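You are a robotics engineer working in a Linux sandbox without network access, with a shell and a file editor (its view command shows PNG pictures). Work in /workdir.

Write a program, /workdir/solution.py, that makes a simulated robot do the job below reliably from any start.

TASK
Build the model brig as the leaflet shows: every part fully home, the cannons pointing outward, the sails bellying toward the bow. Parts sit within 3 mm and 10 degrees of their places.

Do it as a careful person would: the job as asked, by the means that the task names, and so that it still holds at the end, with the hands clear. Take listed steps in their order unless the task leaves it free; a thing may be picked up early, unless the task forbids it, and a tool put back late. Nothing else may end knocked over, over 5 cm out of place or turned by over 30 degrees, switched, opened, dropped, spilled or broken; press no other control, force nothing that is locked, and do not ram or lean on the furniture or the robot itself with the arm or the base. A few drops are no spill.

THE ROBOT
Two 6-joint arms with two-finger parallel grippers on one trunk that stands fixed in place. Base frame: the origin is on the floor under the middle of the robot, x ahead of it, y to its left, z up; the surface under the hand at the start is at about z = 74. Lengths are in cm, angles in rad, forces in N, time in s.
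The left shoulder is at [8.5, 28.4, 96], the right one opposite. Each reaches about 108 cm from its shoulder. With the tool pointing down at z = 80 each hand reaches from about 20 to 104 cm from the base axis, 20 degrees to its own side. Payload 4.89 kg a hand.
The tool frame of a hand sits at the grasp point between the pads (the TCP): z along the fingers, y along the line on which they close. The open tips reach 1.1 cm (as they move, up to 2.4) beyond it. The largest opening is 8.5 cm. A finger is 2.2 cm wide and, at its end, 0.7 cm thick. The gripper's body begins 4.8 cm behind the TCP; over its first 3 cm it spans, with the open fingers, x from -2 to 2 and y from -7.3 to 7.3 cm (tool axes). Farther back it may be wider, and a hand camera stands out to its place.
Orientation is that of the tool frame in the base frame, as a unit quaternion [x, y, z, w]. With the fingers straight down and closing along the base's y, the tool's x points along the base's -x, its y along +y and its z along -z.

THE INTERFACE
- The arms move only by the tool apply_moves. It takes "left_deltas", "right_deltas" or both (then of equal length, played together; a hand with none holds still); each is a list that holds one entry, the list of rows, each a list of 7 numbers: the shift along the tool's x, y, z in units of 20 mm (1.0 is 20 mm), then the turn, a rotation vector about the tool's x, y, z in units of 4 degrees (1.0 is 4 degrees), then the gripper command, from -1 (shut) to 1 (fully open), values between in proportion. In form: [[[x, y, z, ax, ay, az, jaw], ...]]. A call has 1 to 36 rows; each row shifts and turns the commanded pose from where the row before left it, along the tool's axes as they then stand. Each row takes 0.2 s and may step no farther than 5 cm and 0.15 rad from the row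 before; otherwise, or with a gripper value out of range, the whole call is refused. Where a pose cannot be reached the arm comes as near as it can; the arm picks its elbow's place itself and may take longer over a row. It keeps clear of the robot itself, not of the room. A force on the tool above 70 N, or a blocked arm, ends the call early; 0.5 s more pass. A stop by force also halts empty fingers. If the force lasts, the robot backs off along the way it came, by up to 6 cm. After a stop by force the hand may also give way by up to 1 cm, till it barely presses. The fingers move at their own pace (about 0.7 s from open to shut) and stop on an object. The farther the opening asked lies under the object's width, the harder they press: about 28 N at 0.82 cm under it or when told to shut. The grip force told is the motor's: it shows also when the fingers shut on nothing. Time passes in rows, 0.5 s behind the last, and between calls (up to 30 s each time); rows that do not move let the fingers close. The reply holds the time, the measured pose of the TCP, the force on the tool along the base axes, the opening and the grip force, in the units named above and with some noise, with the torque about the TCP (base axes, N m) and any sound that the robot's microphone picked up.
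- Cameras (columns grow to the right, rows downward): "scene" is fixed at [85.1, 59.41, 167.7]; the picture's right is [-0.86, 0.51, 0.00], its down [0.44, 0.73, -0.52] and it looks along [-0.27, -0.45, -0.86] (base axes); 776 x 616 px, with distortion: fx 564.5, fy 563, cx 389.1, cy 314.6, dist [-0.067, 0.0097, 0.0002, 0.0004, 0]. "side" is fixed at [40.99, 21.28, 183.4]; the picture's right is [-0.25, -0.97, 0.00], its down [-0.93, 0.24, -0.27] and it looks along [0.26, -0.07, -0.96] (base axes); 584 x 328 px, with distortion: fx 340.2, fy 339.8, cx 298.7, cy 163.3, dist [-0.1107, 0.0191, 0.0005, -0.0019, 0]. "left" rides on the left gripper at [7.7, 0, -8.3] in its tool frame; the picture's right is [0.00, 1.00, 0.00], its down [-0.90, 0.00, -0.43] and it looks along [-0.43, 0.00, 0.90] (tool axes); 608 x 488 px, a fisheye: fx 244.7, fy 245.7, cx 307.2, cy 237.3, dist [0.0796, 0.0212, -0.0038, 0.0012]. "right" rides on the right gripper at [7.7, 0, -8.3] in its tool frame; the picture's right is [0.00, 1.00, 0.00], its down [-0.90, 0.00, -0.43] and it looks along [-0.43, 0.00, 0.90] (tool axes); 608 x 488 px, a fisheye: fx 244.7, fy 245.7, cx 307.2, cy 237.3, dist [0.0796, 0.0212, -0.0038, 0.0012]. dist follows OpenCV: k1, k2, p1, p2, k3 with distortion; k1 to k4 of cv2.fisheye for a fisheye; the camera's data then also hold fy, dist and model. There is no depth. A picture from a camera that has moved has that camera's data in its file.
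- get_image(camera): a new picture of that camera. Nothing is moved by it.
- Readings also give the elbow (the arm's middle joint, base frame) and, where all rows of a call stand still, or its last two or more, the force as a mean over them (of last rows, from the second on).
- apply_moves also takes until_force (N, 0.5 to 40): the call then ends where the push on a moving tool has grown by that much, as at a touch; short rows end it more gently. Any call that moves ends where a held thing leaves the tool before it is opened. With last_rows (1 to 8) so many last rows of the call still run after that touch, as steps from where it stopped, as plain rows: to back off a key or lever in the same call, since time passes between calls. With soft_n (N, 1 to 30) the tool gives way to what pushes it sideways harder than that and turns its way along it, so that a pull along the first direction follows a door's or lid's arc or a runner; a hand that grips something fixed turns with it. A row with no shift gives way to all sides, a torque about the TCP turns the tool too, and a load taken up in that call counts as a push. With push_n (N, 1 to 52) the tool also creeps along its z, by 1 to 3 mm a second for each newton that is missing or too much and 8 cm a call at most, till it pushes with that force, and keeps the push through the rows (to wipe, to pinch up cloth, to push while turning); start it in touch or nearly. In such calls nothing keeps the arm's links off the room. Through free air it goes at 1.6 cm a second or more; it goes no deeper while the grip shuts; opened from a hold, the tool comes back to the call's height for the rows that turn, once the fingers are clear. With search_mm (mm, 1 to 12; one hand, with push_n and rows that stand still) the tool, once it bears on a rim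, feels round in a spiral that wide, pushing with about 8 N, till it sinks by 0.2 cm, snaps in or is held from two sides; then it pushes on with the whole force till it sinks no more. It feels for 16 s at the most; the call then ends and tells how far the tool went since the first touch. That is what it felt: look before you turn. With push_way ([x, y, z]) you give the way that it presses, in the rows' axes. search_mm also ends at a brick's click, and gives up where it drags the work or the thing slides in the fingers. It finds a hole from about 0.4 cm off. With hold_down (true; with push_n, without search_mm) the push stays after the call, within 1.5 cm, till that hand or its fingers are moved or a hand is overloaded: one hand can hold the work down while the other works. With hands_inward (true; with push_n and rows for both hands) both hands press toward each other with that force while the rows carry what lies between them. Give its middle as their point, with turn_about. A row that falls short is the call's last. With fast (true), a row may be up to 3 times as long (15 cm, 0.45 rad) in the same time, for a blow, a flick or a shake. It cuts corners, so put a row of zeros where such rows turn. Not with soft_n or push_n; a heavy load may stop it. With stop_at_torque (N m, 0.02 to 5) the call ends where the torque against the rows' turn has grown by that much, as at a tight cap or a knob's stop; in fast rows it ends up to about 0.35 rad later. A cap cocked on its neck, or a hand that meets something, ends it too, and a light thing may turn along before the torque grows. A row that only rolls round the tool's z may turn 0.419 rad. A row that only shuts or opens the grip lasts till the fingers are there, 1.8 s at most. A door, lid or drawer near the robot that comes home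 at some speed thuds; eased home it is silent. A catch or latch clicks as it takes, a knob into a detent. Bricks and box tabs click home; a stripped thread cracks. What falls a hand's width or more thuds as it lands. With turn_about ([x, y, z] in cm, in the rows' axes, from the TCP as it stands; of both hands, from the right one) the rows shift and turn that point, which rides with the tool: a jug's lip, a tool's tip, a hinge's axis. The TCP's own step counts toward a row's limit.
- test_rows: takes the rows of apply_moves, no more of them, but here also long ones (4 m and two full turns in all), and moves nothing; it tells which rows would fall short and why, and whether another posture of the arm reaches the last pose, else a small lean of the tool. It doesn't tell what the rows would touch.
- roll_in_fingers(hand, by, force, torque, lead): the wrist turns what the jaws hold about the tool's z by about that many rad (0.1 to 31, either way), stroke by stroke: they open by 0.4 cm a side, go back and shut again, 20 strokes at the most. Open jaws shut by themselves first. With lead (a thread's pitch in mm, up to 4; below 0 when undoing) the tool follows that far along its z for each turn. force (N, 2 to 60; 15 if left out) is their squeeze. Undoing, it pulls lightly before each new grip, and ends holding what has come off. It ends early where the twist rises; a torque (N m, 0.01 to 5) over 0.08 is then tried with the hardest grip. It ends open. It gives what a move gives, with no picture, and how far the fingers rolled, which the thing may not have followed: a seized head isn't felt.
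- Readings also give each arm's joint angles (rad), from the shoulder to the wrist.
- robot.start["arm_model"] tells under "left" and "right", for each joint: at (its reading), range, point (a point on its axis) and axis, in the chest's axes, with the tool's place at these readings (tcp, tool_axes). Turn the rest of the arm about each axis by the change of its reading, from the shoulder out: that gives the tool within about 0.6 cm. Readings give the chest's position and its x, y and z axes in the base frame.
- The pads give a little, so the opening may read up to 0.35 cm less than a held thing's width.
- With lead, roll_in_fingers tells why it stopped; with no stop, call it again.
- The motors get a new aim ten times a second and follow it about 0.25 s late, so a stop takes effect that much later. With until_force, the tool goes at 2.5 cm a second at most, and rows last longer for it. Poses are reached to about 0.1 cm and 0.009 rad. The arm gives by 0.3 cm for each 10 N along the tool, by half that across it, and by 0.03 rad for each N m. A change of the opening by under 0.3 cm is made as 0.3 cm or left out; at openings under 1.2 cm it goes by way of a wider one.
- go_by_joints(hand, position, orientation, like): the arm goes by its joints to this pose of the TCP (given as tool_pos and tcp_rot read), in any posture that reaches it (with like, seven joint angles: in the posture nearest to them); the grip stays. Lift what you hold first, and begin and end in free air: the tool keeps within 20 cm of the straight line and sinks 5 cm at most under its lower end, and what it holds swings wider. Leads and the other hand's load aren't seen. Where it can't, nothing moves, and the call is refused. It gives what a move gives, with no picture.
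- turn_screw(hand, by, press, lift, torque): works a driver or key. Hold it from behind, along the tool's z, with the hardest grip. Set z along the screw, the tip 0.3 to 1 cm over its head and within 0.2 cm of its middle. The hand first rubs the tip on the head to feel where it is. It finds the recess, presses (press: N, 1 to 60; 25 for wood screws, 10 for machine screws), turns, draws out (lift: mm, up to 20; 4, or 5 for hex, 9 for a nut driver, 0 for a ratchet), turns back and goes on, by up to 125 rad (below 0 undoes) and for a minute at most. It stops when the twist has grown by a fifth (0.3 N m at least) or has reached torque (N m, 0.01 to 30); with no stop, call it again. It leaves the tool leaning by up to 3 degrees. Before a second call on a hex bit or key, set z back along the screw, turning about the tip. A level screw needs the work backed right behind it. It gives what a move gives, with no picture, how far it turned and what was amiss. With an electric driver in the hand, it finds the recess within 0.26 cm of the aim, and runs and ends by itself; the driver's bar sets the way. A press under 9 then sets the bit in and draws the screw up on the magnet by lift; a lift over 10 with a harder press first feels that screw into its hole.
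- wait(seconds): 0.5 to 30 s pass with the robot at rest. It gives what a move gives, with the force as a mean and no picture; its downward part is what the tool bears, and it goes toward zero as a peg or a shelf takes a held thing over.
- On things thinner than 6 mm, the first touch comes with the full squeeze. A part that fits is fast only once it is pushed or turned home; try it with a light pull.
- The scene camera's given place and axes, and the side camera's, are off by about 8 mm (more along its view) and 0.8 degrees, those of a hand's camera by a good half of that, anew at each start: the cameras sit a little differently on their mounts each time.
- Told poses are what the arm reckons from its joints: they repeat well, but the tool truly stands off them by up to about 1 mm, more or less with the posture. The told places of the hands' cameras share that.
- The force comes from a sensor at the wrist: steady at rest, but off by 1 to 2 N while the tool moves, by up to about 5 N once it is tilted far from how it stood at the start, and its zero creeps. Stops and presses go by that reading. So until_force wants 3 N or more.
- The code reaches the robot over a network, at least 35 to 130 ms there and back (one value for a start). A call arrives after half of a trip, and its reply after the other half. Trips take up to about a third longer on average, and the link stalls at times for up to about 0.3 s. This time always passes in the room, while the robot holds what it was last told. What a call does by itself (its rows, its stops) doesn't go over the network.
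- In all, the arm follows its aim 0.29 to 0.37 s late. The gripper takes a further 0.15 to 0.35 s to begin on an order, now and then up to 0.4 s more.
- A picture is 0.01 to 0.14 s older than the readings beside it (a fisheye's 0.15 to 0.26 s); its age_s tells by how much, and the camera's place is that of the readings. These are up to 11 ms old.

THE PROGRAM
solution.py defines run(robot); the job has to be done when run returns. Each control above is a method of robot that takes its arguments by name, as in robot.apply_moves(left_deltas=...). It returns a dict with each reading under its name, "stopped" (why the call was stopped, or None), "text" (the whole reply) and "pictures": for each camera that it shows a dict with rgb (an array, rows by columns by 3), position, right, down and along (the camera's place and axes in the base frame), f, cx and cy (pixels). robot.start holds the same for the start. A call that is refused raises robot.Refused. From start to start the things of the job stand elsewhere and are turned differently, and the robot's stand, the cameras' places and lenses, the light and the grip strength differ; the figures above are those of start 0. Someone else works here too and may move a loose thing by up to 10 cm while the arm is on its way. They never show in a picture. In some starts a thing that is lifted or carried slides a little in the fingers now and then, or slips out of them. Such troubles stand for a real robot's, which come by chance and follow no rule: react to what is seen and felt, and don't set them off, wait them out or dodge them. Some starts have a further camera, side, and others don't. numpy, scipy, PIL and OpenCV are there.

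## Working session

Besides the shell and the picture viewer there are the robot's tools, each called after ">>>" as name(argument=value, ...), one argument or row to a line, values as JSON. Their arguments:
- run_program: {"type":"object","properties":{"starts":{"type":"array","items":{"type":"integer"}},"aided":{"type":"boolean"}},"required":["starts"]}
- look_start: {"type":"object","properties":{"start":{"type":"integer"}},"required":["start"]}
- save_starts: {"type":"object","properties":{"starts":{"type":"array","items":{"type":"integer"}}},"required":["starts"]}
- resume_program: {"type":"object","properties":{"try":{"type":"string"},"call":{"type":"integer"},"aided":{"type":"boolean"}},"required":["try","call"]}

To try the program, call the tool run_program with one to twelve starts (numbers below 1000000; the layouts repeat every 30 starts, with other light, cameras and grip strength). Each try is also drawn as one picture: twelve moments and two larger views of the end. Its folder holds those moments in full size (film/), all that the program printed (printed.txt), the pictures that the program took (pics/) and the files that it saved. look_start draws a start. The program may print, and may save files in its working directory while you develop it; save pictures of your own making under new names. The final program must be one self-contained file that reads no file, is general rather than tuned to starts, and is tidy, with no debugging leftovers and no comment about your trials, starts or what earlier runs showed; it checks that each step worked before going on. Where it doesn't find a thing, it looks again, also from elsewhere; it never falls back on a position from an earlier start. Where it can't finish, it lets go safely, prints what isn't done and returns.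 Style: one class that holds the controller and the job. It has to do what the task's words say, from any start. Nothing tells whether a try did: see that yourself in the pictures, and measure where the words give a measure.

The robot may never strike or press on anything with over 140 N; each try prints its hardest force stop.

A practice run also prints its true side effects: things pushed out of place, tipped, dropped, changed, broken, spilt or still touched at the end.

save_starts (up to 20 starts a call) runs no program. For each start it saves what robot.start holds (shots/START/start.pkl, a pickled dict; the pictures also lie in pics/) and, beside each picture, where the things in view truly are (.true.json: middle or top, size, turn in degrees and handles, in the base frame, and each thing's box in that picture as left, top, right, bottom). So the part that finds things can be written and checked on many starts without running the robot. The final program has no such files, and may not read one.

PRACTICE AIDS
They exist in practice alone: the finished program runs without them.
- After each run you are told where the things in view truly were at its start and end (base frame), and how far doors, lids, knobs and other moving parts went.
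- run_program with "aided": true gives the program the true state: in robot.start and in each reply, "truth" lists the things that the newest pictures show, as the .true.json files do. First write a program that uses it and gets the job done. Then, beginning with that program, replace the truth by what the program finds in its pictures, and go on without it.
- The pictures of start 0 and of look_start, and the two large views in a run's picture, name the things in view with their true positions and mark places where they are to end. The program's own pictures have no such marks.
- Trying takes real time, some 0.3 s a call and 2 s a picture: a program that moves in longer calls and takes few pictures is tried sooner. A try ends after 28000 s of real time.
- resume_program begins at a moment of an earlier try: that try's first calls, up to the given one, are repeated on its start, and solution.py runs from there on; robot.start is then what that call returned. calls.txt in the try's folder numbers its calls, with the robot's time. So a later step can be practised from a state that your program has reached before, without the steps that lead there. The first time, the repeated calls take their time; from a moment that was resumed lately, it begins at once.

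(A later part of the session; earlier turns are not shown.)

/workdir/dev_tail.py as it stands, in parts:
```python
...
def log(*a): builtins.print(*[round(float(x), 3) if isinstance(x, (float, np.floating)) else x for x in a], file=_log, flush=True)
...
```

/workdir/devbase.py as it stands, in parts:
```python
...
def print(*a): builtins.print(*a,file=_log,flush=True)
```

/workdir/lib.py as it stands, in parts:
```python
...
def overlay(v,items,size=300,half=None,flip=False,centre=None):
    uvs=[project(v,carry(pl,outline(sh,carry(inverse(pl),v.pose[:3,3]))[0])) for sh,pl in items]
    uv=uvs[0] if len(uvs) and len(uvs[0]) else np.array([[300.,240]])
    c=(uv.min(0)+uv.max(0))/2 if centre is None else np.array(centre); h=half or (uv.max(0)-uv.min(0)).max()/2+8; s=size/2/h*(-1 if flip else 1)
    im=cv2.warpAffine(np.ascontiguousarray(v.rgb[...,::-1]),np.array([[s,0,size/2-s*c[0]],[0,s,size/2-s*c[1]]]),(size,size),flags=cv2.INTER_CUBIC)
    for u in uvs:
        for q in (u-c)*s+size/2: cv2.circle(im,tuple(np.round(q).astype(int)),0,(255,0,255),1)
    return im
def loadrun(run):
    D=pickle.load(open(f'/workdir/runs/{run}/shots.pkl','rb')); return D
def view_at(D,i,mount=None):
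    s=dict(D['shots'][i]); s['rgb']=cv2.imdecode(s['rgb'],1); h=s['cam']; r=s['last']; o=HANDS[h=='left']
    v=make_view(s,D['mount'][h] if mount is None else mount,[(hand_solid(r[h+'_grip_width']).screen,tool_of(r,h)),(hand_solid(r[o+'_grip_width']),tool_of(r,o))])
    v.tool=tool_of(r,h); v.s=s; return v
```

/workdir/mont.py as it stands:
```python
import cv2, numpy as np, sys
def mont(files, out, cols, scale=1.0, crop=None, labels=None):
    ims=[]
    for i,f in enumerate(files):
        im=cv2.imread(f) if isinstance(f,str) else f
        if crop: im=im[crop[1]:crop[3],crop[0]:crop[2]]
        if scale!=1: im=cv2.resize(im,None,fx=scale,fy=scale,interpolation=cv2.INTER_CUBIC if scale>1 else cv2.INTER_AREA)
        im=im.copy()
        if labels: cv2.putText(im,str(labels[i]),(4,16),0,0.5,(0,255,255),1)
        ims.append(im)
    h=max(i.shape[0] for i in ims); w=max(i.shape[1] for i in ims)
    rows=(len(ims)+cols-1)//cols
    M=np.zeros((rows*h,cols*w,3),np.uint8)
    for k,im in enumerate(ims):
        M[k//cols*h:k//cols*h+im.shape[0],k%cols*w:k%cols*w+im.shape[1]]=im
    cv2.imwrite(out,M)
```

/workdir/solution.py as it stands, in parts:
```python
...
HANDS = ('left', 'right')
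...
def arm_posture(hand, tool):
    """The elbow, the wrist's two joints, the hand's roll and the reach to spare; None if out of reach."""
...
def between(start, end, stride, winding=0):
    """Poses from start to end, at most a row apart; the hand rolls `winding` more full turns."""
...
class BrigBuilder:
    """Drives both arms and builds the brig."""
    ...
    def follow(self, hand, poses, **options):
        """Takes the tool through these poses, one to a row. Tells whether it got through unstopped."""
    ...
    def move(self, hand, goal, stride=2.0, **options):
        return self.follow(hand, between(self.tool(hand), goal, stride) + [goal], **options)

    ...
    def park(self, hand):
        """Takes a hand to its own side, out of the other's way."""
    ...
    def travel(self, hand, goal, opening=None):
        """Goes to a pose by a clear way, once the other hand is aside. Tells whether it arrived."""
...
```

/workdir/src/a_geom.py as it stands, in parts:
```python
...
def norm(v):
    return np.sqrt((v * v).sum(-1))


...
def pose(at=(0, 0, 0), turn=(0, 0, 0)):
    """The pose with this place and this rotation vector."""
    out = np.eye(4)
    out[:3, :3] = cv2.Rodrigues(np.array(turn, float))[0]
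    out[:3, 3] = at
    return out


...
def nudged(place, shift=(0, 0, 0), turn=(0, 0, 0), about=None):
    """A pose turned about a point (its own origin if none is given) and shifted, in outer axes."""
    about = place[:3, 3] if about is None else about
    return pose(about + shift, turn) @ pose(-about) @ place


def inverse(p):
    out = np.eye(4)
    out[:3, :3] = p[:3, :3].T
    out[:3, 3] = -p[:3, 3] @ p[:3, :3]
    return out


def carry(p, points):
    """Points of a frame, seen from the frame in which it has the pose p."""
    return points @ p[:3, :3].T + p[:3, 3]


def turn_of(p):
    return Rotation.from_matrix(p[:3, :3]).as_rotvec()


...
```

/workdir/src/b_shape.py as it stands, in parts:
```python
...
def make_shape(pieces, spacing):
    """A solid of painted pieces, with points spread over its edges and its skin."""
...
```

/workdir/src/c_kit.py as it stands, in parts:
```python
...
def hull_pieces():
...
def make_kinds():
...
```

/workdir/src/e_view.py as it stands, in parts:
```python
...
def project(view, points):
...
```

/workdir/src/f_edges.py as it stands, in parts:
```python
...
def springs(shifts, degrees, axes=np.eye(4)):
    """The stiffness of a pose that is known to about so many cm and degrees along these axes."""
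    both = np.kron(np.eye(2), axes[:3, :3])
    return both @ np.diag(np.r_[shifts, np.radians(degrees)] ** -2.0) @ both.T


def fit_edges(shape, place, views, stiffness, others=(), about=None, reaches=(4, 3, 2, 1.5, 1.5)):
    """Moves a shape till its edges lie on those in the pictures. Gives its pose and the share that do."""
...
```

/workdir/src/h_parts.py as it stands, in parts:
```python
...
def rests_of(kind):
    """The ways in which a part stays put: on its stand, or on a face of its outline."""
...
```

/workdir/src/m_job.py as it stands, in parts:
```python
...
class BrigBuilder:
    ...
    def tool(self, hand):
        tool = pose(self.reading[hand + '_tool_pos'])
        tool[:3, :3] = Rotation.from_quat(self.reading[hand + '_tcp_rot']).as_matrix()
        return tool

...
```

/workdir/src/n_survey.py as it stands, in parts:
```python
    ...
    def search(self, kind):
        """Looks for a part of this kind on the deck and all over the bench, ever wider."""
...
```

```bash
cd /workdir && grep -n "===== narrow" runs/014_start46/log.txt runs/014_start33/log.txt | cut -c1-230; n=$(grep -n "===== narrow" runs/014_start46/log.txt | head -1 | cut -d: -f1); sed -n "$((n-16)),$((n+44))p" runs/014_start46/log.txt | cut -c1-250
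```

```text
runs/014_start46/log.txt:483:===== narrow sail SEAT [67.   34.49 79.95] [ -0.4  -0.  -90. ] left cost 0.7 w 1.44 3.04 2.34 tool [-0.5   0.    2.68] [  0. 180.   0.] cpu 30.65
runs/014_start46/log.txt:655:===== narrow sail SEAT [67.   41.93 79.95] [ -1.2  -0.6 -89.9] left cost 1.292 w 1.44 3.04 2.34 tool [-0.5   0.    2.68] [  0. 180.   0.] cpu 33.486
runs/014_start46/log.txt:840:===== narrow sail RELAY [66.94 37.07 76.44] [ 93.9  93.9 -48.6] left cost 0.527 w 1.44 3.04 2.34 tool [-1.82  0.   -0.22] [ 90.    0.  155.9] cpu 38.729
runs/014_start33/log.txt:498:===== narrow sail SEAT [66.99 39.52 80.06] [  0.5   0.7 -89.9] left cost 0.679 w 1.44 3.04 2.34 tool [-0.5   0.    2.68] [  0. 180.   0.] cpu 36.749
runs/014_start33/log.txt:528:===== narrow sail SEAT [66.98 46.97 80.02] [ -0.2   1.2 -89.8] left cost 1.076 w 1.44 3.04 2.34 tool [-0.5   0.    2.68] [  0. 180.   0.] cpu 37.352
refit_load 0 shift [ 0.   -0.02  0.01] turn [-0.08  0.    0.05]
support 0.544 [-0.1   0.03  0.  ] [1.1 0.2 0.2]
  [312] t=556 r 4  [ 78.68  13.34 102.16] F [-0.5, -1.0, -0.3] w 0.59 
  [313] t=557 r 6  [ 78.72  13.31 102.02] F [-0.8, -0.7, -0.4] w 0.59 
  [314] t=559 r 6  [ 78.72  13.33 102.09] F [-0.8, -0.7, -0.4] w 0.59 
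  [315] t=563 r 15 {'until_force': 6} [ 78.78  13.36 100.25] F [-0.9, -0.7, 0.8] w 0.59 stopped in row 15 (right hand): the force on the tool changed by as much as was asked; the commanded pose now lies on the row's line, as far along as 
touch -0.041
  [316] t=564 r 2 {'push_n': 22} [ 78.72  13.35 100.2 ] F [-1.4, -1.0, 15.0] w 0.59 
  [317] t=565 r 7 {'until_force': 3.5} [ 78.72  13.36 100.25] F [-0.6, -0.6, 1.2] w 0.59 stopped in row 2 (right hand): the force on the tool changed by as much as was asked; the commanded pose now lies on the row's line, as far along as t
pushed 22 -0.082 pulled -0.033 True
  [318] t=566 r 2 {'push_n': 22} [ 78.69  13.38 100.2 ] F [-1.3, -0.7, 15.4] w 0.59 
repushed -0.08
  [319] t=568 r 1  [ 78.67  13.37 100.25] F [-1.0, -0.5, 0.0] w 1.48 
  [320] t=570 r 5  [ 75.67  13.32 104.28] F [-0.8, -0.8, -0.7] w 1.48 
  [321] picture 75 right
shows topmast 0.506 3.11
===== narrow sail SEAT [67.   34.49 79.95] [ -0.4  -0.  -90. ] left cost 0.7 w 1.44 3.04 2.34 tool [-0.5   0.    2.68] [  0. 180.   0.] cpu 30.65
  [322] t=575 r 21  [ 38.16 -62.07 105.85] F [0.2, 0.1, 0.4] w 1.48 
  [323] t=580 l 19  [66.94 35.   88.61] F [-0.6, 0.4, 0.4] w 3.08 
  [324] picture 76 left
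approach 0.676 [-0.05 -0.01  0.01] [ 0.2  2.1 -0.1]
  [325] t=581 l 3  [67.   34.87 85.16] F [0.5, 0.3, 0.9] w 3.08 
  [326] t=583 l 7 {'until_force': 8} [66.99 34.96 82.71] F [-0.4, 0.2, 0.2] w 3.08 
  [327] t=584 l 1  [66.99 34.96 82.7 ] F [-0.6, 0.2, 0.3] w 1.44 
  [328] t=587 l 8  [67.   34.95 86.52] F [0.1, 0.5, -0.3] w 1.44 
  [329] t=592 l 23  [ 79.6   13.8  104.78] F [-0.1, 0.8, 0.3] w 1.44 
  [330] picture 77 left
load 0.567 0.567
refit_load 0 shift [-0.04 -0.01 -0.  ] turn [ 0.03 -0.16  0.19]
support 0.566 [ 0.02  0.19 -0.  ] [ 1.4 -0.6 -0.1]
  [331] t=594 l 4  [ 79.48  13.9  103.57] F [0.1, 0.0, 0.3] w 1.44 
  [332] t=596 l 5  [ 79.48  13.99 103.5 ] F [-0.3, 0.0, 0.5] w 1.44 
  [333] t=597 l 5  [ 79.46  13.9  103.63] F [0.4, 0.6, 0.8] w 1.44 
  [334] t=599 l 17 {'until_force': 6} [ 79.61  13.92 102.92] F [-0.3, 0.3, 2.1] w 1.44 stopped in row 6 (left hand): the force on the tool changed by as much as was asked; the commanded pose now lies on the row's line, as far along as th
touch 2.856
  [335] t=616 l 2 {'push_n': 12, 'search_mm': 3} [ 79.63  13.62 102.89] F [0.1, 0.1, 8.6] w 1.44 
searched 2.824
  [336] t=618 l 2 {'push_n': 22} [ 79.68  13.6  102.82] F [-0.3, 0.4, 20.4] w 1.44 
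  [337] t=618 l 6 {'until_force': 3.5} [ 79.63  13.56 102.9 ] F [-0.4, 0.6, 2.8] w 1.44 stopped in row 2 (left hand): the force on the tool changed by as much as was asked; the commanded pose now lies on the row's line, as far along as th
pushed 22 2.754 pulled 2.834 True
  [338] t=620 l 2 {'push_n': 22} [ 79.65  13.6  102.85] F [-0.6, 0.4, 16.5] w 1.44 
repushed 2.784
  [339] t=621 l 14 {'until_force': 6} [ 79.66  13.65 102.92] F [-0.7, -0.1, 3.3] w 1.44 stopped in row 3 (left hand): the force on the tool changed by as much as was asked; the commanded pose now lies on the row's line, as far along as th
touch 2.853
  [340] t=638 l 2 {'push_n': 12, 'search_mm': 3} [ 79.66  13.4  102.86] F [-0.7, 0.5, 8.8] w 1.44 
searched 2.793
  [341] t=639 l 2 {'push_n': 33} [ 79.73  13.29 102.8 ] F [-1.1, -0.3, 25.5] w 1.44 
  [342] t=640 l 6 {'until_force': 3.5} [ 79.66  13.29 102.89] F [0.0, 1.1, 4.1] w 1.44 stopped in row 2 (left hand): the force on the tool changed by as much as was asked; the commanded pose now lies on the row's line, as far along as th
pushed 33 2.733 pulled 2.825 True
  [343] t=641 l 2 {'push_n': 33} [ 79.7   13.3  102.81] F [0.5, 0.5, 23.2] w 1.44 
repushed 2.742
  [344] t=642 l 14 {'until_force': 6} [ 79.73  13.31 102.1 ] F [-0.2, -0.1, 1.7] w 1.44 stopped in row 5 (left hand): the force on the tool changed by as much as was asked; the commanded pose now lies on the row's line, as far along as th
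touch 2.031
  [345] t=660 l 2 {'push_n': 12, 'search_mm': 3} [ 79.69  13.12 102.08] F [-1.0, 0.2, 8.3] w 1.44 
searched 2.01
  [346] t=661 l 2 {'push_n': 45} [ 79.71  13.02 101.97] F [-0.1, -0.1, 26.3] w 1.44 
  [347] t=662 l 6 {'until_force': 3.5} [ 79.73  13.02 102.09] F [-0.3, 0.6, 3.4] w 1.44 stopped in row 2 (left hand): the force on the tool changed by as much as was asked; the commanded pose now lies on the row's line, as far along as th
pushed 45 1.9 pulled 2.017 True
  [348] t=663 l 2 {'push_n': 45} [ 79.71  13.05 102.  ] F [-0.7, 1.0, 21.6] w 1.44 
repushed 1.928
  [349] t=665 l 7  [ 79.6   13.09 103.55] F [0.2, 0.6, 0.0] w 1.44 
```

```bash
cd /workdir && cat > t17.py <<'EOF'
from devlib import *
import re
K=make_kinds(); H=make_shape(hull_pieces(),0.5); ims=[]
for a in sys.argv[1:]:
    run,i=a.split(':'); D=loadrun(run); i=int(i); v=view_at(D,i); w=v.s['world']; n,g=v.s['load']
    sup='topmast' if n in('narrow sail','pennant') else 'mast'
    p=min((b for a,b,c in w if a==sup and not c),key=lambda b:norm(b[:2,3]-v.tool[:2,3])); hull=[b for a,b,c in w if a=='hull'][0]
    print(run,'hull',hull[:3,3],np.degrees(turn_of(hull)),'support',p[:3,3],'axis',p[:3,2],'top',carry(p,9.5*Z))
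    c=project(v,carry(p,7*Z))
    ims.append(overlay(v,[(K[sup].shape,p),(K[n].shape,v.tool@g)],size=530,half=60,centre=c))
cv2.imwrite('v/a.png',np.hstack(ims))
EOF
grep -A8 "===== narrow sail SEAT" runs/014_start33/log.txt | grep -c picture; awk '/===== narrow sail SEAT/{f=1} f&&/picture/{p=$3} f&&/^support/{print p,$0}' runs/014_start33/log.txt | head -3;  awk '/picture/{p=$3} /^support/{print p,$0}' runs/014_start46/log.txt | head -12; python3 t17.py 014_start46:77 014_start46:78 014_start46:79
```

```text
2
81 support 0.565 [ 0.03  0.11 -0.  ] [ 0.2  0.8 -0.1]
84 support 0.48 [-0.14  0.23 -0.01] [ 2.   0.2 -0.2]
85 support 0.48 [ 0.03 -0.05  0.  ] [ 0.9 -0.1 -0.3]
63 support 0.575 [ 0.09 -0.04  0.  ] [-0.2  0.  -0. ]
66 support 0.606 [ 0.05 -0.04  0.  ] [-0.2  0.2 -0.4]
71 support 0.476 [-0.04  0.05 -0.  ] [ 1.1 -0.2 -0. ]
74 support 0.544 [-0.1   0.03  0.  ] [1.1 0.2 0.2]
77 support 0.566 [ 0.02  0.19 -0.  ] [ 1.4 -0.6 -0.1]
78 support 0.53 [-0.02  0.07 -0.  ] [0.8 0.3 0.2]
79 support 0.498 [ 0.05 -0.07  0.  ] [ 0.6 -0.6 -0.3]
80 support 0.527 [-0.02  0.   -0.  ] [-0.3 -0.3 -0.7]
86 support 0.52 [ 0.01  0.05 -0.  ] [ 0.3  0.3 -0. ]
87 support 0.516 [-0.02 -0.01  0.  ] [ 0.4  0.3 -0.5]
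88 support 0.543 [ 0.   -0.02 -0.  ] [-0.2  0.2 -0.9]
89 support 0.531 [-0.02 -0.01  0.  ] [0.5 0.2 0.4]
014_start46 hull [79.992  6.661 82.123] [  0.004  -0.001 -89.904] support [79.803 13.34  90.844] axis [-0.015 -0.005  1.   ] top [ 79.658  13.295 100.343]
014_start46 hull [79.992  6.661 82.123] [  0.004  -0.001 -89.904] support [79.99  13.319 90.844] axis [-0.039  0.006  0.999] top [ 79.617  13.377 100.336]
014_start46 hull [79.992  6.661 82.123] [  0.004  -0.001 -89.904] support [80.061 13.335 90.843] axis [-0.054  0.001  0.999] top [ 79.548  13.348 100.329]
```

View /workdir/v/a.png

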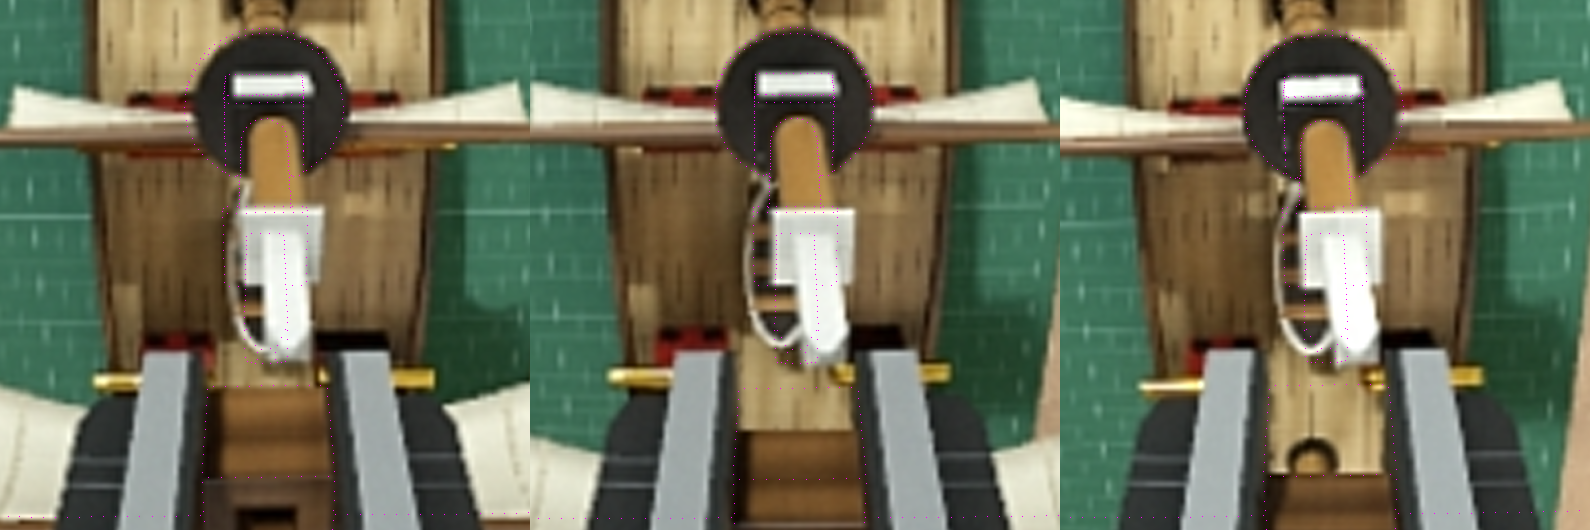

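```bash
cd /workdir && grep -n -A9 "===== topmast SEAT" runs/014_start50/log.txt | sed -n 11,44p | cut -c1-260; cat > t18.py <<'EOF'
from devlib import *
import re
K=make_kinds(); H=make_shape(hull_pieces(),0.5)
for run in sys.argv[1:]:
  D=loadrun(run); L=open(f'runs/{run}/log.txt').read().splitlines(); pics=[]; out=[]
  for j,l in enumerate(L):
    m=re.search(r'picture (\d+)',l)
    if m: pics.append(int(m[1]))
    if l.startswith('support') and len(out)<8:
        v=view_at(D,pics[-1]); w=v.s['world']; n,g=v.s['load']; sup='topmast' if n in('narrow sail','pennant') else 'mast'
        p=min((b for a,b,c in w if a==sup and not c),key=lambda b:norm(b[:2,3]-carry(v.tool@g,np.zeros(3))[:2])); hull=[b for a,b,c in w if a=='hull'][0]
        x=10.09 if carry(inverse(hull),p[:3,3])[0]>0 else -6.72
        nom=hull@pose((x,0,-2.1+10.82*(sup=='topmast')))
        others=[(K[n].shape,v.tool@g)]+[(K[a].shape,b) for a,b,c in w if a and a!='hull' and b is not p]
        R=[fit_edges(K[sup].shape,nudged(nom,d),[v],springs((0.2,0.2,0.02),(0.02,0.02,0.02)),others,reaches=(6,4,3,2,1.5)) for d in (0*X,.2*X,-.2*X,.2*Y,-.2*Y)]
        out.append(f"{n[:3]}{v.s['cam'][0]} {R[0][1]:.2f} {(R[0][0]-nom)[:2,3].round(2)} ~{max(norm(r[0][:3,3]-R[0][0][:3,3]) for r in R):.2f}")
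  print(run,' | '.join(out))
EOF
python3 t18.py 013_start34 013_start35 013_start45 014_start33 014_start37 014_start44 014_start46 014_start47 014_start50
```

```text
--
466:===== topmast SEAT [49.92 -0.96 76.48] [ -4.9 -99.6  -4.5] left cost 2.521 w 0.6 2.2 1.5 tool [1.66 0.   9.51] [166.3   0.  -68.9] cpu 25.18
467-  [313] t=558 r 17  [ 38.21 -62.06 105.97] F [0.6, 0.9, -0.2] w 1.8 
468-  [314] t=566 l 36  [35.46  0.53 99.19] F [3.1, -0.3, -1.2] w 2.21 
469-  [315] t=568 l 7  [35.48  0.52 79.98] F [3.0, -0.9, -1.1] w 2.21 
470-  [316] picture 78 left
471-approach 0.707 [ 0.04  0.02 -0.  ] [ 0.1 -0.3  0.2]
472-  [317] t=570 l 3  [36.91  0.39 78.93] F [2.6, 0.0, -1.7] w 2.21 
473-  [318] t=571 l 10 {'until_force': 8} [36.92  0.4  78.93] F [3.0, -0.6, -1.8] w 2.21 
474-  [319] t=572 l 1  [36.92  0.4  78.93] F [2.9, -0.4, -1.5] w 0.0 
475-  [320] t=573 l 1  [36.92  0.4  78.93] F [2.9, -0.7, -1.7] w 2.21 
--
487:===== topmast SEAT [50.02 -0.9  76.52] [ -4.3 -99.7  -5. ] right cost 2.59 w 0.6 2.2 1.5 tool [1.66 0.   9.51] [166.3   0.  -68.9] cpu 26.069
488-  [328] t=590 l 17  [ 37.8   62.03 105.83] F [0.1, -1.1, 0.2] w 2.21 
489-  [329] t=598 r 36  [35.68  0.48 91.39] F [1.6, 0.7, 0.9] w 2.21 
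490-  [330] t=599 r 5  [35.6   0.45 79.9 ] F [1.3, 0.6, 1.2] w 2.21 
491-  [331] picture 82 right
492-approach 0.625 [-0. -0.  0.] [-0.  -0.  -0.1]
493-  [332] t=601 r 3  [38.45  0.23 78.01] F [1.2, 0.7, 1.1] w 2.21 
494-  [333] t=602 r 6 {'until_force': 8} [39.18  0.16 77.43] F [1.1, 1.3, 1.0] w 2.21 
495-  [334] t=603 r 1  [39.18  0.16 77.44] F [0.5, 0.7, 1.0] w 0.0 
496-  [335] t=605 r 1  [39.18  0.16 77.44] F [0.8, 1.0, 1.0] w 2.21 
--
508:===== topmast SEAT [49.93 -0.95 76.48] [-134.3    6.   113.4] left cost 2.598 w 0.6 2.2 1.5 tool [-1.81  0.    8.9 ] [155.9   0.   90. ] cpu 26.974
509-  [343] t=623 r 17  [ 38.08 -62.08 105.89] F [0.3, 0.8, -0.6] w 2.21 
510-  [344] t=628 l 21  [37.    0.23 81.44] F [2.7, -0.7, -0.8] w 2.21 
511-  [345] picture 86 left
512-approach 0.715 [-0.01 -0.01 -0.  ] [ 0.1 -0.1  0.7]
513-  [346] t=629 l 3  [39.37  0.19 78.81] F [2.2, -0.9, -0.9] w 2.21 
514-  [347] t=631 l 7 {'until_force': 8} [40.81 -0.05 76.74] F [2.2, -0.5, -0.8] w 2.21 
515-  [348] t=633 l 1  [40.8  -0.06 76.74] F [2.2, -0.7, -0.9] w 0.6 
516-  [349] t=634 l 5  [40.83 -0.03 78.74] F [2.7, -0.5, -2.0] w 0.6 
517-  [350] t=641 l 30  [ 65.22  25.09 102.73] F [0.9, -1.5, 0.9] w 0.6 
013_start34 widl 0.55 [0.06 0.09] ~0.00 | widl 0.48 [0.11 0.15] ~0.00 | topr 0.56 [-0.01 -0.02] ~0.01 | topr 0.56 [-0.02 -0.  ] ~0.01 | narl 0.64 [0.02 0.17] ~0.00 | narl 0.68 [0.12 0.14] ~0.00 | penr 0.42 [ 0.1  -0.05] ~0.41 | penl 0.71 [0.04 0.1 ] ~0.00
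013_start35 widl 0.44 [-0.03 -0.04] ~0.01 | widl 0.45 [-0.01  0.02] ~0.01 | topr 0.45 [ 0.02 -0.  ] ~0.37 | topr 0.50 [-0.04  0.05] ~0.45 | narl 0.65 [0.01 0.04] ~0.01 | narl 0.62 [0.04 0.06] ~0.00 | penr 0.32 [ 0.13 -0.13] ~0.44 | penr 0.64 [0.04 0.04] ~0.00
013_start45 widl 0.45 [-0.02  0.07] ~0.01 | widl 0.45 [0.08 0.08] ~0.01 | topr 0.52 [ 0.08 -0.02] ~0.01 | topr 0.50 [-0.01 -0.02] ~0.12 | narl 0.61 [0.03 0.09] ~0.00 | narr 0.60 [0.07 0.05] ~0.00 | penr 0.67 [0.09 0.06] ~0.01 | penr 0.72 [-0.01  0.02] ~0.00
014_start33 widl 0.45 [-0.09  0.05] ~0.01 | widl 0.43 [-0.07  0.09] ~0.01 | topl 0.47 [-0.13  0.07] ~0.03 | topr 0.58 [-0.09 -0.05] ~0.02 | narl 0.57 [-0.09  0.09] ~0.00 | narl 0.64 [-0.01  0.1 ] ~0.00 | narl 0.57 [-0.06  0.07] ~0.00 | narl 0.58 [-0.08  0.06] ~0.01
014_start37 widl 0.43 [-0.04  0.12] ~0.01 | widl 0.45 [-0.04  0.1 ] ~0.01 | topr 0.61 [-0.05  0.  ] ~0.01 | topl 0.35 [-0.2   0.12] ~0.33 | narl 0.60 [-0.03  0.13] ~0.00 | narl 0.61 [-0.01  0.15] ~0.00 | penr 0.49 [ 0.01 -0.07] ~0.33 | penr 0.75 [0.03 0.02] ~0.00
014_start44 widl 0.60 [-0.   0.1] ~0.01 | widl 0.54 [0.04 0.09] ~0.03 | topl 0.50 [-0.03  0.09] ~0.32 | topr 0.57 [ 0.01 -0.04] ~0.00 | narl 0.66 [0.02 0.15] ~0.00 | narl 0.68 [0.07 0.15] ~0.00 | penr 0.37 [ 0.14 -0.12] ~0.46 | penl 0.68 [0.  0.1] ~0.00
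014_start46 widl 0.58 [-0.01 -0.1 ] ~0.03 | widl 0.60 [-0.02 -0.08] ~0.02 | topr 0.44 [-0.06 -0.  ] ~0.01 | topr 0.53 [-0.06 -0.02] ~0.05 | narl 0.73 [-0.02 -0.05] ~0.00 | narl 0.71 [ 0.04 -0.04] ~0.00 | narl 0.71 [-0.01 -0.08] ~0.00 | narl 0.72 [ 0.01 -0.05] ~0.00
014_start47 widl 0.57 [0.01 0.01] ~0.00 | widl 0.53 [ 0.01 -0.02] ~0.01 | topl 0.55 [ 0.02 -0.02] ~0.34 | topr 0.60 [ 0.02 -0.12] ~0.01 | narl 0.69 [0.02 0.02] ~0.00 | narl 0.73 [0.07 0.05] ~0.00 | penr 0.55 [ 0.09 -0.19] ~0.33 | penl 0.71 [0.01 0.  ] ~0.00
014_start50 widl 0.58 [ 0.04 -0.05] ~0.02 | widl 0.57 [ 0.03 -0.02] ~0.03 | topr 0.46 [-0.01 -0.14] ~0.01 | topl 0.61 [-0.06 -0.1 ] ~0.01 | narl 0.70 [ 0.06 -0.02] ~0.00 | narl 0.68 [ 0.03 -0.05] ~0.00 | penl 0.72 [ 0.07 -0.07] ~0.00 | penr 0.40 [-0.04 -0.26] ~0.41
```

```bash
cd /workdir && cat > exp_tail.py <<'EOF'

import pickle
def run(robot):
    b=BrigBuilder(robot); out=[]
    def rows(h,poses):
        steps=[inverse(a)@c for a,c in zip([b.tool(h)]+poses,poses)]
        return [[[*map(float,s[:3,3]/2),*map(float,np.degrees(turn_of(s))/4),1.0] for s in steps]]
    part=pose((49.92,-0.96,76.48),np.radians((-4.9,-99.6,-4.5))); g=part@pose((1.66,0,9.51),np.radians((166.3,0,-68.9)))
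    for h in HANDS:
        b.park(HANDS[h=='left'])
        b.follow(h,between(b.tool(h),nudged(g@pose(-6*Z),15*Z),4))
        b.move(h,g@pose(-6*Z)); print(h,b.reading['text'][:900])
        print(robot.test_rows(**{h+'_deltas':rows(h,between(b.tool(h),g,1))}))
        b.move(h,g); print(h,b.reading['text'][:1200]); print(arm_posture(h,b.tool(h)))
        b.move(h,nudged(b.tool(h),20*Z))
    for h in HANDS: print([(j['range']) for j in robot.start['arm_model'][h]['joints']] if isinstance(robot.start['arm_model'][h],dict) and 'joints' in robot.start['arm_model'][h] else robot.start['arm_model'][h])
EOF
cat src/[a-y]_*.py exp_tail.py > solution.py
```

```text
(no output)
```

>>> run_program(
  starts=[3],
  aided=true,
)

```text
start 3: the program ran to its end; ended at 29 s after 12 calls; force stops 0; side effects: none; picture: runs/015_start3/film.png
truly, at the start (base frame, cm): ship cannon middle [57.1, 25.8, 75.3], turned 89.0 degrees; ship cannon middle [61.2, 11.1, 76.1], turned -80.0 degrees; ship cannon middle [65.7, 20.0, 76.1], turned -88.0 degrees; ship cannon middle [71.8, 13.1, 76.1], turned -2.0 degrees; deck house middle [59.3, 3.2, 76.7], turned -114.0 degrees; ship boat middle [71.4, 5.9, 76.0], turned -72.0 degrees; ship helm middle [69.7, -6.7, 76.8], turned -98.0 degrees; thick mast middle [86.0, -22.0, 80.9], turned -90.0 degrees; wide sail middle [83.0, 46.2, 78.9], turned -90.0 degrees; topmast middle [61.3, -22.6, 79.5], turned 127.0 degrees; narrow sail middle [67.0, 46.2, 79.1], turned -90.0 degrees; pennant middle [67.4, -32.5, 76.8], turned -89.0 degrees; thick mast middle [86.0, -29.0, 80.9], turned -90.0 degrees; wide sail middle [83.0, 38.7, 78.9], turned -90.0 degrees; topmast middle [74.3, -32.9, 79.5], turned -80.0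 degrees; narrow sail middle [67.0, 38.7, 79.1], turned -90.0 degrees
truly, at the end (base frame, cm): ship cannon middle [57.1, 25.8, 75.3], turned 89.0 degrees; ship cannon middle [61.2, 11.1, 76.1], turned -80.0 degrees; ship cannon middle [65.7, 20.0, 76.1], turned -88.0 degrees; ship cannon middle [71.8, 13.1, 76.1], turned -2.0 degrees; deck house middle [59.3, 3.2, 76.7], turned -114.0 degrees; ship boat middle [71.4, 5.9, 76.0], turned -72.0 degrees; ship helm middle [69.7, -6.7, 76.8], turned -98.0 degrees; thick mast middle [86.0, -22.0, 80.9], turned -90.0 degrees; wide sail middle [83.0, 46.2, 78.9], turned -90.0 degrees; topmast middle [61.3, -22.6, 79.5], turned 127.0 degrees; narrow sail middle [67.0, 46.2, 79.1], turned -90.0 degrees; pennant middle [67.4, -32.5, 76.8], turned -89.0 degrees; thick mast middle [86.0, -29.0, 80.9], turned -90.0 degrees; wide sail middle [83.0, 38.7, 78.9], turned -90.0 degrees; topmast middle [74.3, -32.9, 79.5], turned -80.0 degrees; narrow sail middle [67.0, 38.7, 79.1], turned -90.0 degrees
, 38.7, 79.1], 'size': [3.2, 11.0, 5.2], 'yaw': -90.0, 'tilt': 2, 'foot_top_z': [76.4, 81.8]}], 'pictures': {}}
right clock: 25.5
left_tool_pos: [38.16, 62.02, 105.98]
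left_tcp_rot: [-0.34, 0.94, 0.001, -0.001]
left_contact_force: [-0.2, 0.4, 0.3]
left_wrist_torque: [-0.04, -0.03, 0.01]
left_grip_width: 8.51
left_grip_force: 0.1
left_joint angles: [-0.918, -0.318, 0.0, 2.047, 1.73, 1.573, -0.223]
left_elbow: [-1.48, 31.11, 136.41]
right_tool_pos: [36.69, -16.13, 97.47]
right_tcp_rot: [0.9, 0.265, 0.321, 0.128]
right_contact_force: [0.6, 2.2, 0.1]
right_wrist_torque: [-0.25, 0.07, -0.26]
right_grip_width: 8.51
right_grip_force: 0.1
right_joint angles: [0.623, -0.201, 0.0, 2.538, 2.908, 2.012, 3.061]
right_elbow: [-1.33, -46.39, 137.61]
right hand out of reach, approached as far as the arm can: row 1 (row 1: joint 6 at its end (1 is at the shoulder); short by 1.7 cm and 0.052 rad)
right joints allow a turn about the tool's z of: [0.0, -6.109]
chest position: [0.0, 0.0, 96.01]
chest axes: [[1.0, 0.0, 0.0], [0.0, 1.0, 0.0], [0.0, 0.0, 1.0]]
None
{'at': [-0.16895, 0.15149, 0.0, 1.64672, 1.79751, 1.5701, -0.1693], 'range': [[-2.96706, 2.96706], [-1.65806, 1.95477], [0.0, 0.0], [0.03491, 2.86234], [-1.15192, 4.76475], [-2.96706, 2.96706], [-3.05433, 3.05433]], 'point': [[6.0, 42.0, 0.0], [8.32, 28.4, 0.0], [8.32, 28.4, 0.0], [12.44, 42.39, 42.01], [50.09, 48.81, 33.18], [52.22, 36.29, 33.18], [62.07, 37.97, 23.17]], 'axis': [[0.0, 0.0, -1.0], [-0.1682, 0.9858, 0.0], [0.0, 0.0, 0.0], [-0.1682, 0.9858, 0.0], [0.1682, -0.9858, 0.0], [0.9858, 0.1682, -0.0007], [0.0006, 0.0007, 1.0]], 'slides': [False, False, False, False, False, False, False], 'tcp': [62.07, 37.96, 8.97], 'tool_axes': [[-1.0, 0.0002, 0.0006], [0.0002, 1.0, -0.0007], [-0.0006, -0.0007, -1.0]]}
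{'at': [0.25709, 0.09372, 0.0, 1.58546, 1.68005, 1.57097, 0.25761], 'range': [[-2.96706, 2.96706], [-1.65806, 1.95477], [0.0, 0.0], [0.03491, 2.86234], [-1.15192, 4.76475], [-2.96706, 2.96706], [-3.05433, 3.05433]], 'point': [[6.0, -42.0, 0.0], [2.49, -28.65, 0.0], [2.49, -28.65, 0.0], [9.67, -40.31, 42.31], [47.36, -30.4, 38.07], [44.13, -18.12, 38.07], [53.81, -15.58, 28.08]], 'axis': [[0.0, 0.0, 1.0], [-0.2543, 0.9671, 0.0], [0.0, 0.0, 0.0], [-0.2543, 0.9671, 0.0], [0.2543, -0.9671, 0.0], [-0.9671, -0.2543, -0.0009], [0.0009, 0.0, -1.0]], 'slides': [False, False, False, False, False, False, False], 'tcp': [53.82, -15.58, 13.88], 'tool_axes': [[-1.0, 0.0005, -0.0009], [0.0005, 1.0, 0.0], [0.0009, 0.0, -1.0]]}
```

```bash
cd /workdir && grep -v -E "torque|grip_|chest|contact|^right_|^clock" runs/015_start3/printed.txt | cut -c1-520 | head -32
```

```text
left clock: 8.8
left_tool_pos: [40.24, 7.26, 96.54]
left_tcp_rot: [0.876, -0.293, 0.374, -0.083]
left_joint angles: [0.721, 0.072, 0.0, 2.416, 3.175, 1.991, 3.065]
left_elbow: [7.8, 39.39, 138.39]
left hand out of reach, approached as far as the arm can: row 1 (row 1: joint 6 at its end (1 is at the shoulder); short by 1.6 cm and 0.052 rad)
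left joints allow a turn about the tool's z of: [6.109, 0.0]
{'stopped': None, 'text': 'left hand would fall short: row 1, 2, 3, 4, 5, 6, 7, 8, 9, 10, 11, 12, 13, 14, 15, 16, 17, 18, 19, 20, 21, 22 (row 1: joint 6 at its end (1 is at the shoulder); short by 0.6 cm and 0.017 rad; no clear posture reaches the last pose from here; it does with the tool turned by [0.157, -0.017, 0.209] rad about the base axes)', 'left hand would fall short': 'row 1, 2, 3, 4, 5, 6, 7, 8, 9, 10, 11, 12, 13, 14, 15, 16, 17, 18, 19, 20, 21, 22 (row 1: joint 6 at its end (1 is at the shoulder); short
left clock: 9.8
left_tool_pos: [40.34, 7.18, 96.23]
left_tcp_rot: [0.876, -0.293, 0.374, -0.083]
left_joint angles: [0.721, 0.084, 0.0, 2.416, 3.187, 1.991, 3.065]
left_elbow: [8.19, 39.1, 138.31]
left hand out of reach, approached as far as the arm can: row 1 (row 1: joint 6 at its end (1 is at the shoulder); short by 1.6 cm and 0.052 rad)
left joints allow a turn about the tool's z of: [6.109, 0.0]
None
right clock: 24.5
left_tool_pos: [38.15, 62.02, 105.98]
left_tcp_rot: [-0.34, 0.94, 0.001, -0.001]
left_joint angles: [-0.918, -0.318, 0.0, 2.047, 1.73, 1.573, -0.223]
left_elbow: [-1.48, 31.11, 136.41]
right hand out of reach, approached as far as the arm can: row 1 (row 1: joint 6 at its end (1 is at the shoulder); short by 1.7 cm and 0.052 rad)
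right joints allow a turn about the tool's z of: [0.0, -6.109]
{'stopped': None, 'text': 'right hand would fall short: row 1, 2, 3, 4, 5, 6, 7, 8, 9, 10, 11, 12, 13, 14, 15, 16, 17, 18, 19, 20, 21, 22, 23, 24, 25, 26, 27 (row 1: joint 6 at its end (1 is at the shoulder); short by 0.8 cm and 0.017 rad; no clear posture reaches the last pose from here; it does with the tool turned by [0.157, -0.017, 0.209] rad about the base axes)', 'right hand would fall short': 'row 1, 2, 3, 4, 5, 6, 7, 8, 9, 10, 11, 12, 13, 14, 15, 16, 17, 18, 19, 20, 21, 22, 23, 24, 25, 26, 27 (row 1: joint 
right clock: 25.5
left_tool_pos: [38.16, 62.02, 105.98]
left_tcp_rot: [-0.34, 0.94, 0.001, -0.001]
left_joint angles: [-0.918, -0.318, 0.0, 2.047, 1.73, 1.573, -0.223]
left_elbow: [-1.48, 31.11, 136.41]
right hand out of reach, approached as far as the arm can: row 1 (row 1: joint 6 at its end (1 is at the shoulder); short by 1.7 cm and 0.052 rad)
right joints allow a turn about the tool's z of: [0.0, -6.109]
None
```

```bash
cd /workdir && cat > exp_tail.py <<'EOF'

def run(robot):
    b=BrigBuilder(robot); f=open('log.txt','w'); np.set_printoptions(precision=2,suppress=True,linewidth=200)
    def rows(h,poses):
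        steps=[inverse(a)@c for a,c in zip([b.tool(h)]+poses,poses)]
        return [[[*map(float,s[:3,3]/2),*map(float,np.degrees(turn_of(s))/4),1.0] for s in steps]]
    part=pose((49.92,-0.96,76.48),np.radians((-4.9,-99.6,-4.5))); g=part@pose((1.66,0,9.51),np.radians((166.3,0,-68.9)))
    def say(h): print(h,b.tool(h)[:3,3],b.reading[h+'_joint angles'],[l for l in b.reading['text'].splitlines() if 'hand' in l],arm_posture(h,b.tool(h)),file=f,flush=True)
    for h in HANDS:
        print(b.travel(h,g@pose(-6*Z)),file=f); say(h)
        print(robot.test_rows(**{h+'_deltas':rows(h,between(b.tool(h),g,1))})['text'],file=f)
        b.move(h,g); say(h)
        b.move(h,nudged(b.tool(h),20*Z))
EOF
cat src/[a-y]_*.py exp_tail.py > solution.py
```

```text
(no output)
```

>>> run_program(
  starts=[3],
  aided=true,
)

```text
start 3: the program ran to its end; ended at 37 s after 12 calls; force stops 0; side effects: none; picture: runs/016_start3/film.png
truly, at the start (base frame, cm): ship cannon middle [57.1, 25.8, 75.3], turned 89.0 degrees; ship cannon middle [61.2, 11.1, 76.1], turned -80.0 degrees; ship cannon middle [65.7, 20.0, 76.1], turned -88.0 degrees; ship cannon middle [71.8, 13.1, 76.1], turned -2.0 degrees; deck house middle [59.3, 3.2, 76.7], turned -114.0 degrees; ship boat middle [71.4, 5.9, 76.0], turned -72.0 degrees; ship helm middle [69.7, -6.7, 76.8], turned -98.0 degrees; thick mast middle [86.0, -22.0, 80.9], turned -90.0 degrees; wide sail middle [83.0, 46.2, 78.9], turned -90.0 degrees; topmast middle [61.3, -22.6, 79.5], turned 127.0 degrees; narrow sail middle [67.0, 46.2, 79.1], turned -90.0 degrees; pennant middle [67.4, -32.5, 76.8], turned -89.0 degrees; thick mast middle [86.0, -29.0, 80.9], turned -90.0 degrees; wide sail middle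 [83.0, 38.7, 78.9], turned -90.0 degrees; topmast middle [74.3, -32.9, 79.5], turned -80.0 degrees; narrow sail middle [67.0, 38.7, 79.1], turned -90.0 degrees
truly, at the end (base frame, cm): ship cannon middle [57.1, 25.8, 75.3], turned 89.0 degrees; ship cannon middle [61.2, 11.1, 76.1], turned -80.0 degrees; ship cannon middle [65.7, 20.0, 76.1], turned -88.0 degrees; ship cannon middle [71.8, 13.1, 76.1], turned -2.0 degrees; deck house middle [59.3, 3.2, 76.7], turned -114.0 degrees; ship boat middle [71.4, 5.9, 76.0], turned -72.0 degrees; ship helm middle [69.7, -6.7, 76.8], turned -98.0 degrees; thick mast middle [86.0, -22.0, 80.9], turned -90.0 degrees; wide sail middle [83.0, 46.2, 78.9], turned -90.0 degrees; topmast middle [61.3, -22.6, 79.5], turned 127.0 degrees; narrow sail middle [67.0, 46.2, 79.1], turned -90.0 degrees; pennant middle [67.4, -32.5, 76.8], turned -89.0 degrees; thick mast middle [86.0, -29.0, 80.9], turned -90.0 degrees; wide sail middle [83.0, 38.7, 78.9], turned -90.0 degrees; topmast middle [74.3, -32.9, 79.5], turned -80.0 degrees; narrow sail middle [67.0, 38.7, 79.1], turned -90.0 degrees
```

```bash
cd /workdir && cat runs/016_start3/log.txt | tr -s ' ' | cut -c1-600
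```

```text
True
left [35.38 0.54 80.04] [0.995, 0.768, 0.0, 2.337, 3.826, 2.264, -2.524] [] namespace(joints=array([[ 22.06, 17.26, 126.6 ],
 [ 22.87, 16.02, 87.42],
 [ 11.63, 8.72, 87.42],
 [ 15.72, 2.42, 94.02]]), roll=np.float64(2.5208549173453054), spare=np.float64(49.558474152663656))
left hand would fall short: row 3, 4, 5, 6, 7 (row 3: the arm would meet the robot's body; short by 0.5 cm and 0.0 rad; no clear posture reaches the last pose from here; it does with the tool turned by [-0.035, -0.262, 0.0] rad about the base axes)
left [37.06 0.33 78.83] [0.962, 0.812, 0.0, 2.306, 3.859, 2.243, -2.553] ["left hand out of reach, approached as far as the arm can: row 2 (row 2: the arm would meet the robot's body; short by 0.9 cm and 0.0 rad)"] namespace(joints=array([[ 23.64, 16.71, 125.25],
 [ 24.17, 15.95, 86.06],
 [ 13.18, 8.28, 86.06],
 [ 17.4 , 2.23, 92.81]]), roll=np.float64(2.5549193921264184), spare=np.float64(48.4165845809713))
True
right [35.87 0.42 79.79] [1.049, 0.74, 0.0, 2.239, 3.503, 2.417, -2.225] [] namespace(joints=array([[ 20.3 , -17.15, 127.37],
 [ 23.46, -11.67, 88.68],
 [ 11.84, -4.99, 88.68],
 [ 16.16, 2.52, 93.68]]), roll=np.float64(-2.2248842862197837), spare=np.float64(45.95125619329097))
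right hand would fall short: row 5, 6 (row 5: the arm would meet the robot's body; short by 0.5 cm and 0.0 rad; no clear posture reaches the last pose from here; it does with the tool turned by [0.087, -0.192, 0.157] rad about the base axes)
right [39.21 0.08 77.39] [0.976, 0.824, 0.0, 2.199, 3.611, 2.368, -2.318] ["right hand out of reach, approached as far as the arm can: row 3 (row 3: the arm would meet the robot's body; short by 1.4 cm and 0.0 rad)"] namespace(joints=array([[ 23.49, -16.15, 124.85],
 [ 26.05, -12.38, 85.91],
 [ 14.95, -4.87, 85.91],
 [ 19.61, 2.02, 91.46]]), roll=np.float64(-2.3182210672252666), spare=np.float64(44.53848700845818))
```

```bash
cd /workdir && n=$(grep -n "FAILED narrow" runs/014_start33/log.txt | head -1 | cut -d: -f1); sed -n "$n,\$p" runs/014_start33/log.txt | grep -v "^  \[" | cut -c1-200; echo; n=$(grep -n "FAILED narrow" runs/014_start46/log.txt | head -1 | cut -d: -f1); sed -n "$n,\$p" runs/014_start46/log.txt | grep -E "found|=====|EXAM|RESC|NO R|GONE" | cut -c1-200; python3 - <<'EOF'
from lib import *
K=make_kinds()
for n,k in K.items(): print(n,[ (r.place[2,:3].round(2).tolist(),round(carry(r.place,r.centre)[2],2)) for r in rests_of(k)])
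EOF
```

```text
FAILED narrow sail
SWEEP
DISCOVER 10 views, missing ['narrow sail'] cpu 43.885
   found narrow sail [95.52 20.5  75.2 ] [-12.5 103.3  12. ] up -0.24 sc 49 sh 0.27 UNSURE
EXAMINE
DISCOVER 3 views, missing ['narrow sail'] cpu 47.084
RESCAN
DISCOVER 3 views, missing ['narrow sail'] cpu 48.784
   found narrow sail [94.34 20.32 74.13] [-154.5  -20.1  -78.1] up -0.59 sc 30 sh 0.45 UNSURE
EXAMINE
DISCOVER 3 views, missing ['narrow sail'] cpu 51.791
RESCAN
DISCOVER 3 views, missing ['narrow sail'] cpu 53.846
   found narrow sail [94.41 20.24 74.03] [-141.3  -18.4  -97.2] up -0.36 sc 44 sh 0.42 UNSURE
cpu 54.027

EXAMINE
   found narrow sail [66.97 29.18 76.44] [ 92.6  92.4 -48.2] up -0.55 sc 70 sh 0.56 UNSURE
===== narrow sail SEAT [67.   41.93 79.95] [ -1.2  -0.6 -89.9] left cost 1.292 w 1.44 3.04 2.34 tool [-0.5   0.    2.68] [  0. 180.   0.] cpu 33.486
EXAMINE
RESCAN
   found narrow sail [66.89 36.73 76.33] [ 95.9  99.8 -40.8] up -0.67 sc 68 sh 0.44 UNSURE
EXAMINE
   found narrow sail [66.94 37.07 76.44] [ 93.9  93.9 -48.6] up -0.57 sc 64 sh 0.49 UNSURE
===== narrow sail RELAY [66.94 37.07 76.44] [ 93.9  93.9 -48.6] left cost 0.527 w 1.44 3.04 2.34 tool [-1.82  0.   -0.22] [ 90.    0.  155.9] cpu 38.729
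EXAMINE
   found narrow sail [ 63.04 -12.89  76.36] [-127.5   53.4   75.6] up -0.48 sc 52 sh 0.65 UNSURE
cannon [([-1.0, 0.0, 0.0], np.float64(0.84)), ([1.0, 0.0, 0.0], np.float64(0.84)), ([-0.8, 0.0, -0.59], np.float64(1.0)), ([0.8, 0.0, -0.59], np.float64(1.0)), ([0.0, 0.0, 1.0], np.float64(1.01)), ([0.0, 1.0, 0.08], np.float64(1.24))]
boat [([0.0, -0.99, 0.12], np.float64(1.05)), ([-0.0, -0.0, -1.0], np.float64(1.12)), ([0.0, 0.0, 1.0], np.float64(1.3))]
deck house [([0.0, 0.0, 1.0], np.float64(1.77)), ([-0.0, -0.0, -1.0], np.float64(1.98)), ([0.0, -1.0, 0.03], np.float64(2.06)), ([-1.0, 0.0, 0.07], np.float64(2.41))]
helm [([-1.0, 0.0, 0.0], np.float64(0.9)), ([0.0, -1.0, 0.08], np.float64(1.11)), ([-0.61, -0.78, -0.18], np.float64(1.27)), ([0.61, -0.78, -0.18], np.float64(1.27)), ([0.0, 0.0, 1.0], np.float64(1.3))]
mast [([-1.0, 0.0, -0.02], np.float64(0.88)), ([0.0, 0.0, 1.0], np.float64(5.8))]
wide sail [([-0.0, -0.0, -1.0], np.float64(0.81)), ([-0.77, 0.0, -0.63], np.float64(0.83)), ([1.0, 0.0, 0.0], np.float64(1.23)), ([0.0, 0.0, 1.0], np.float64(6.07))]
topmast [([0.98, -0.11, -0.15], np.float64(1.37)), ([-0.92, -0.38, -0.13], np.float64(1.41)), ([-0.79, 0.6, -0.12], np.float64(1.43)), ([0.0, 0.0, 1.0], np.float64(2.39))]
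narrow sail [([-0.77, 0.0, -0.63], np.float64(0.79)), ([-0.0, -0.0, -1.0], np.float64(0.81)), ([1.0, 0.0, 0.0], np.float64(1.08)), ([0.0, 0.0, 1.0], np.float64(6.07))]
pennant [([0.0, 1.0, 0.0], np.float64(0.7)), ([0.0, -1.0, 0.0], np.float64(0.7)), ([1.0, 0.0, 0.0], np.float64(0.8)), ([0.0, 0.0, 1.0], np.float64(1.1)), ([-0.78, 0.0, 0.63], np.float64(1.15))]
```

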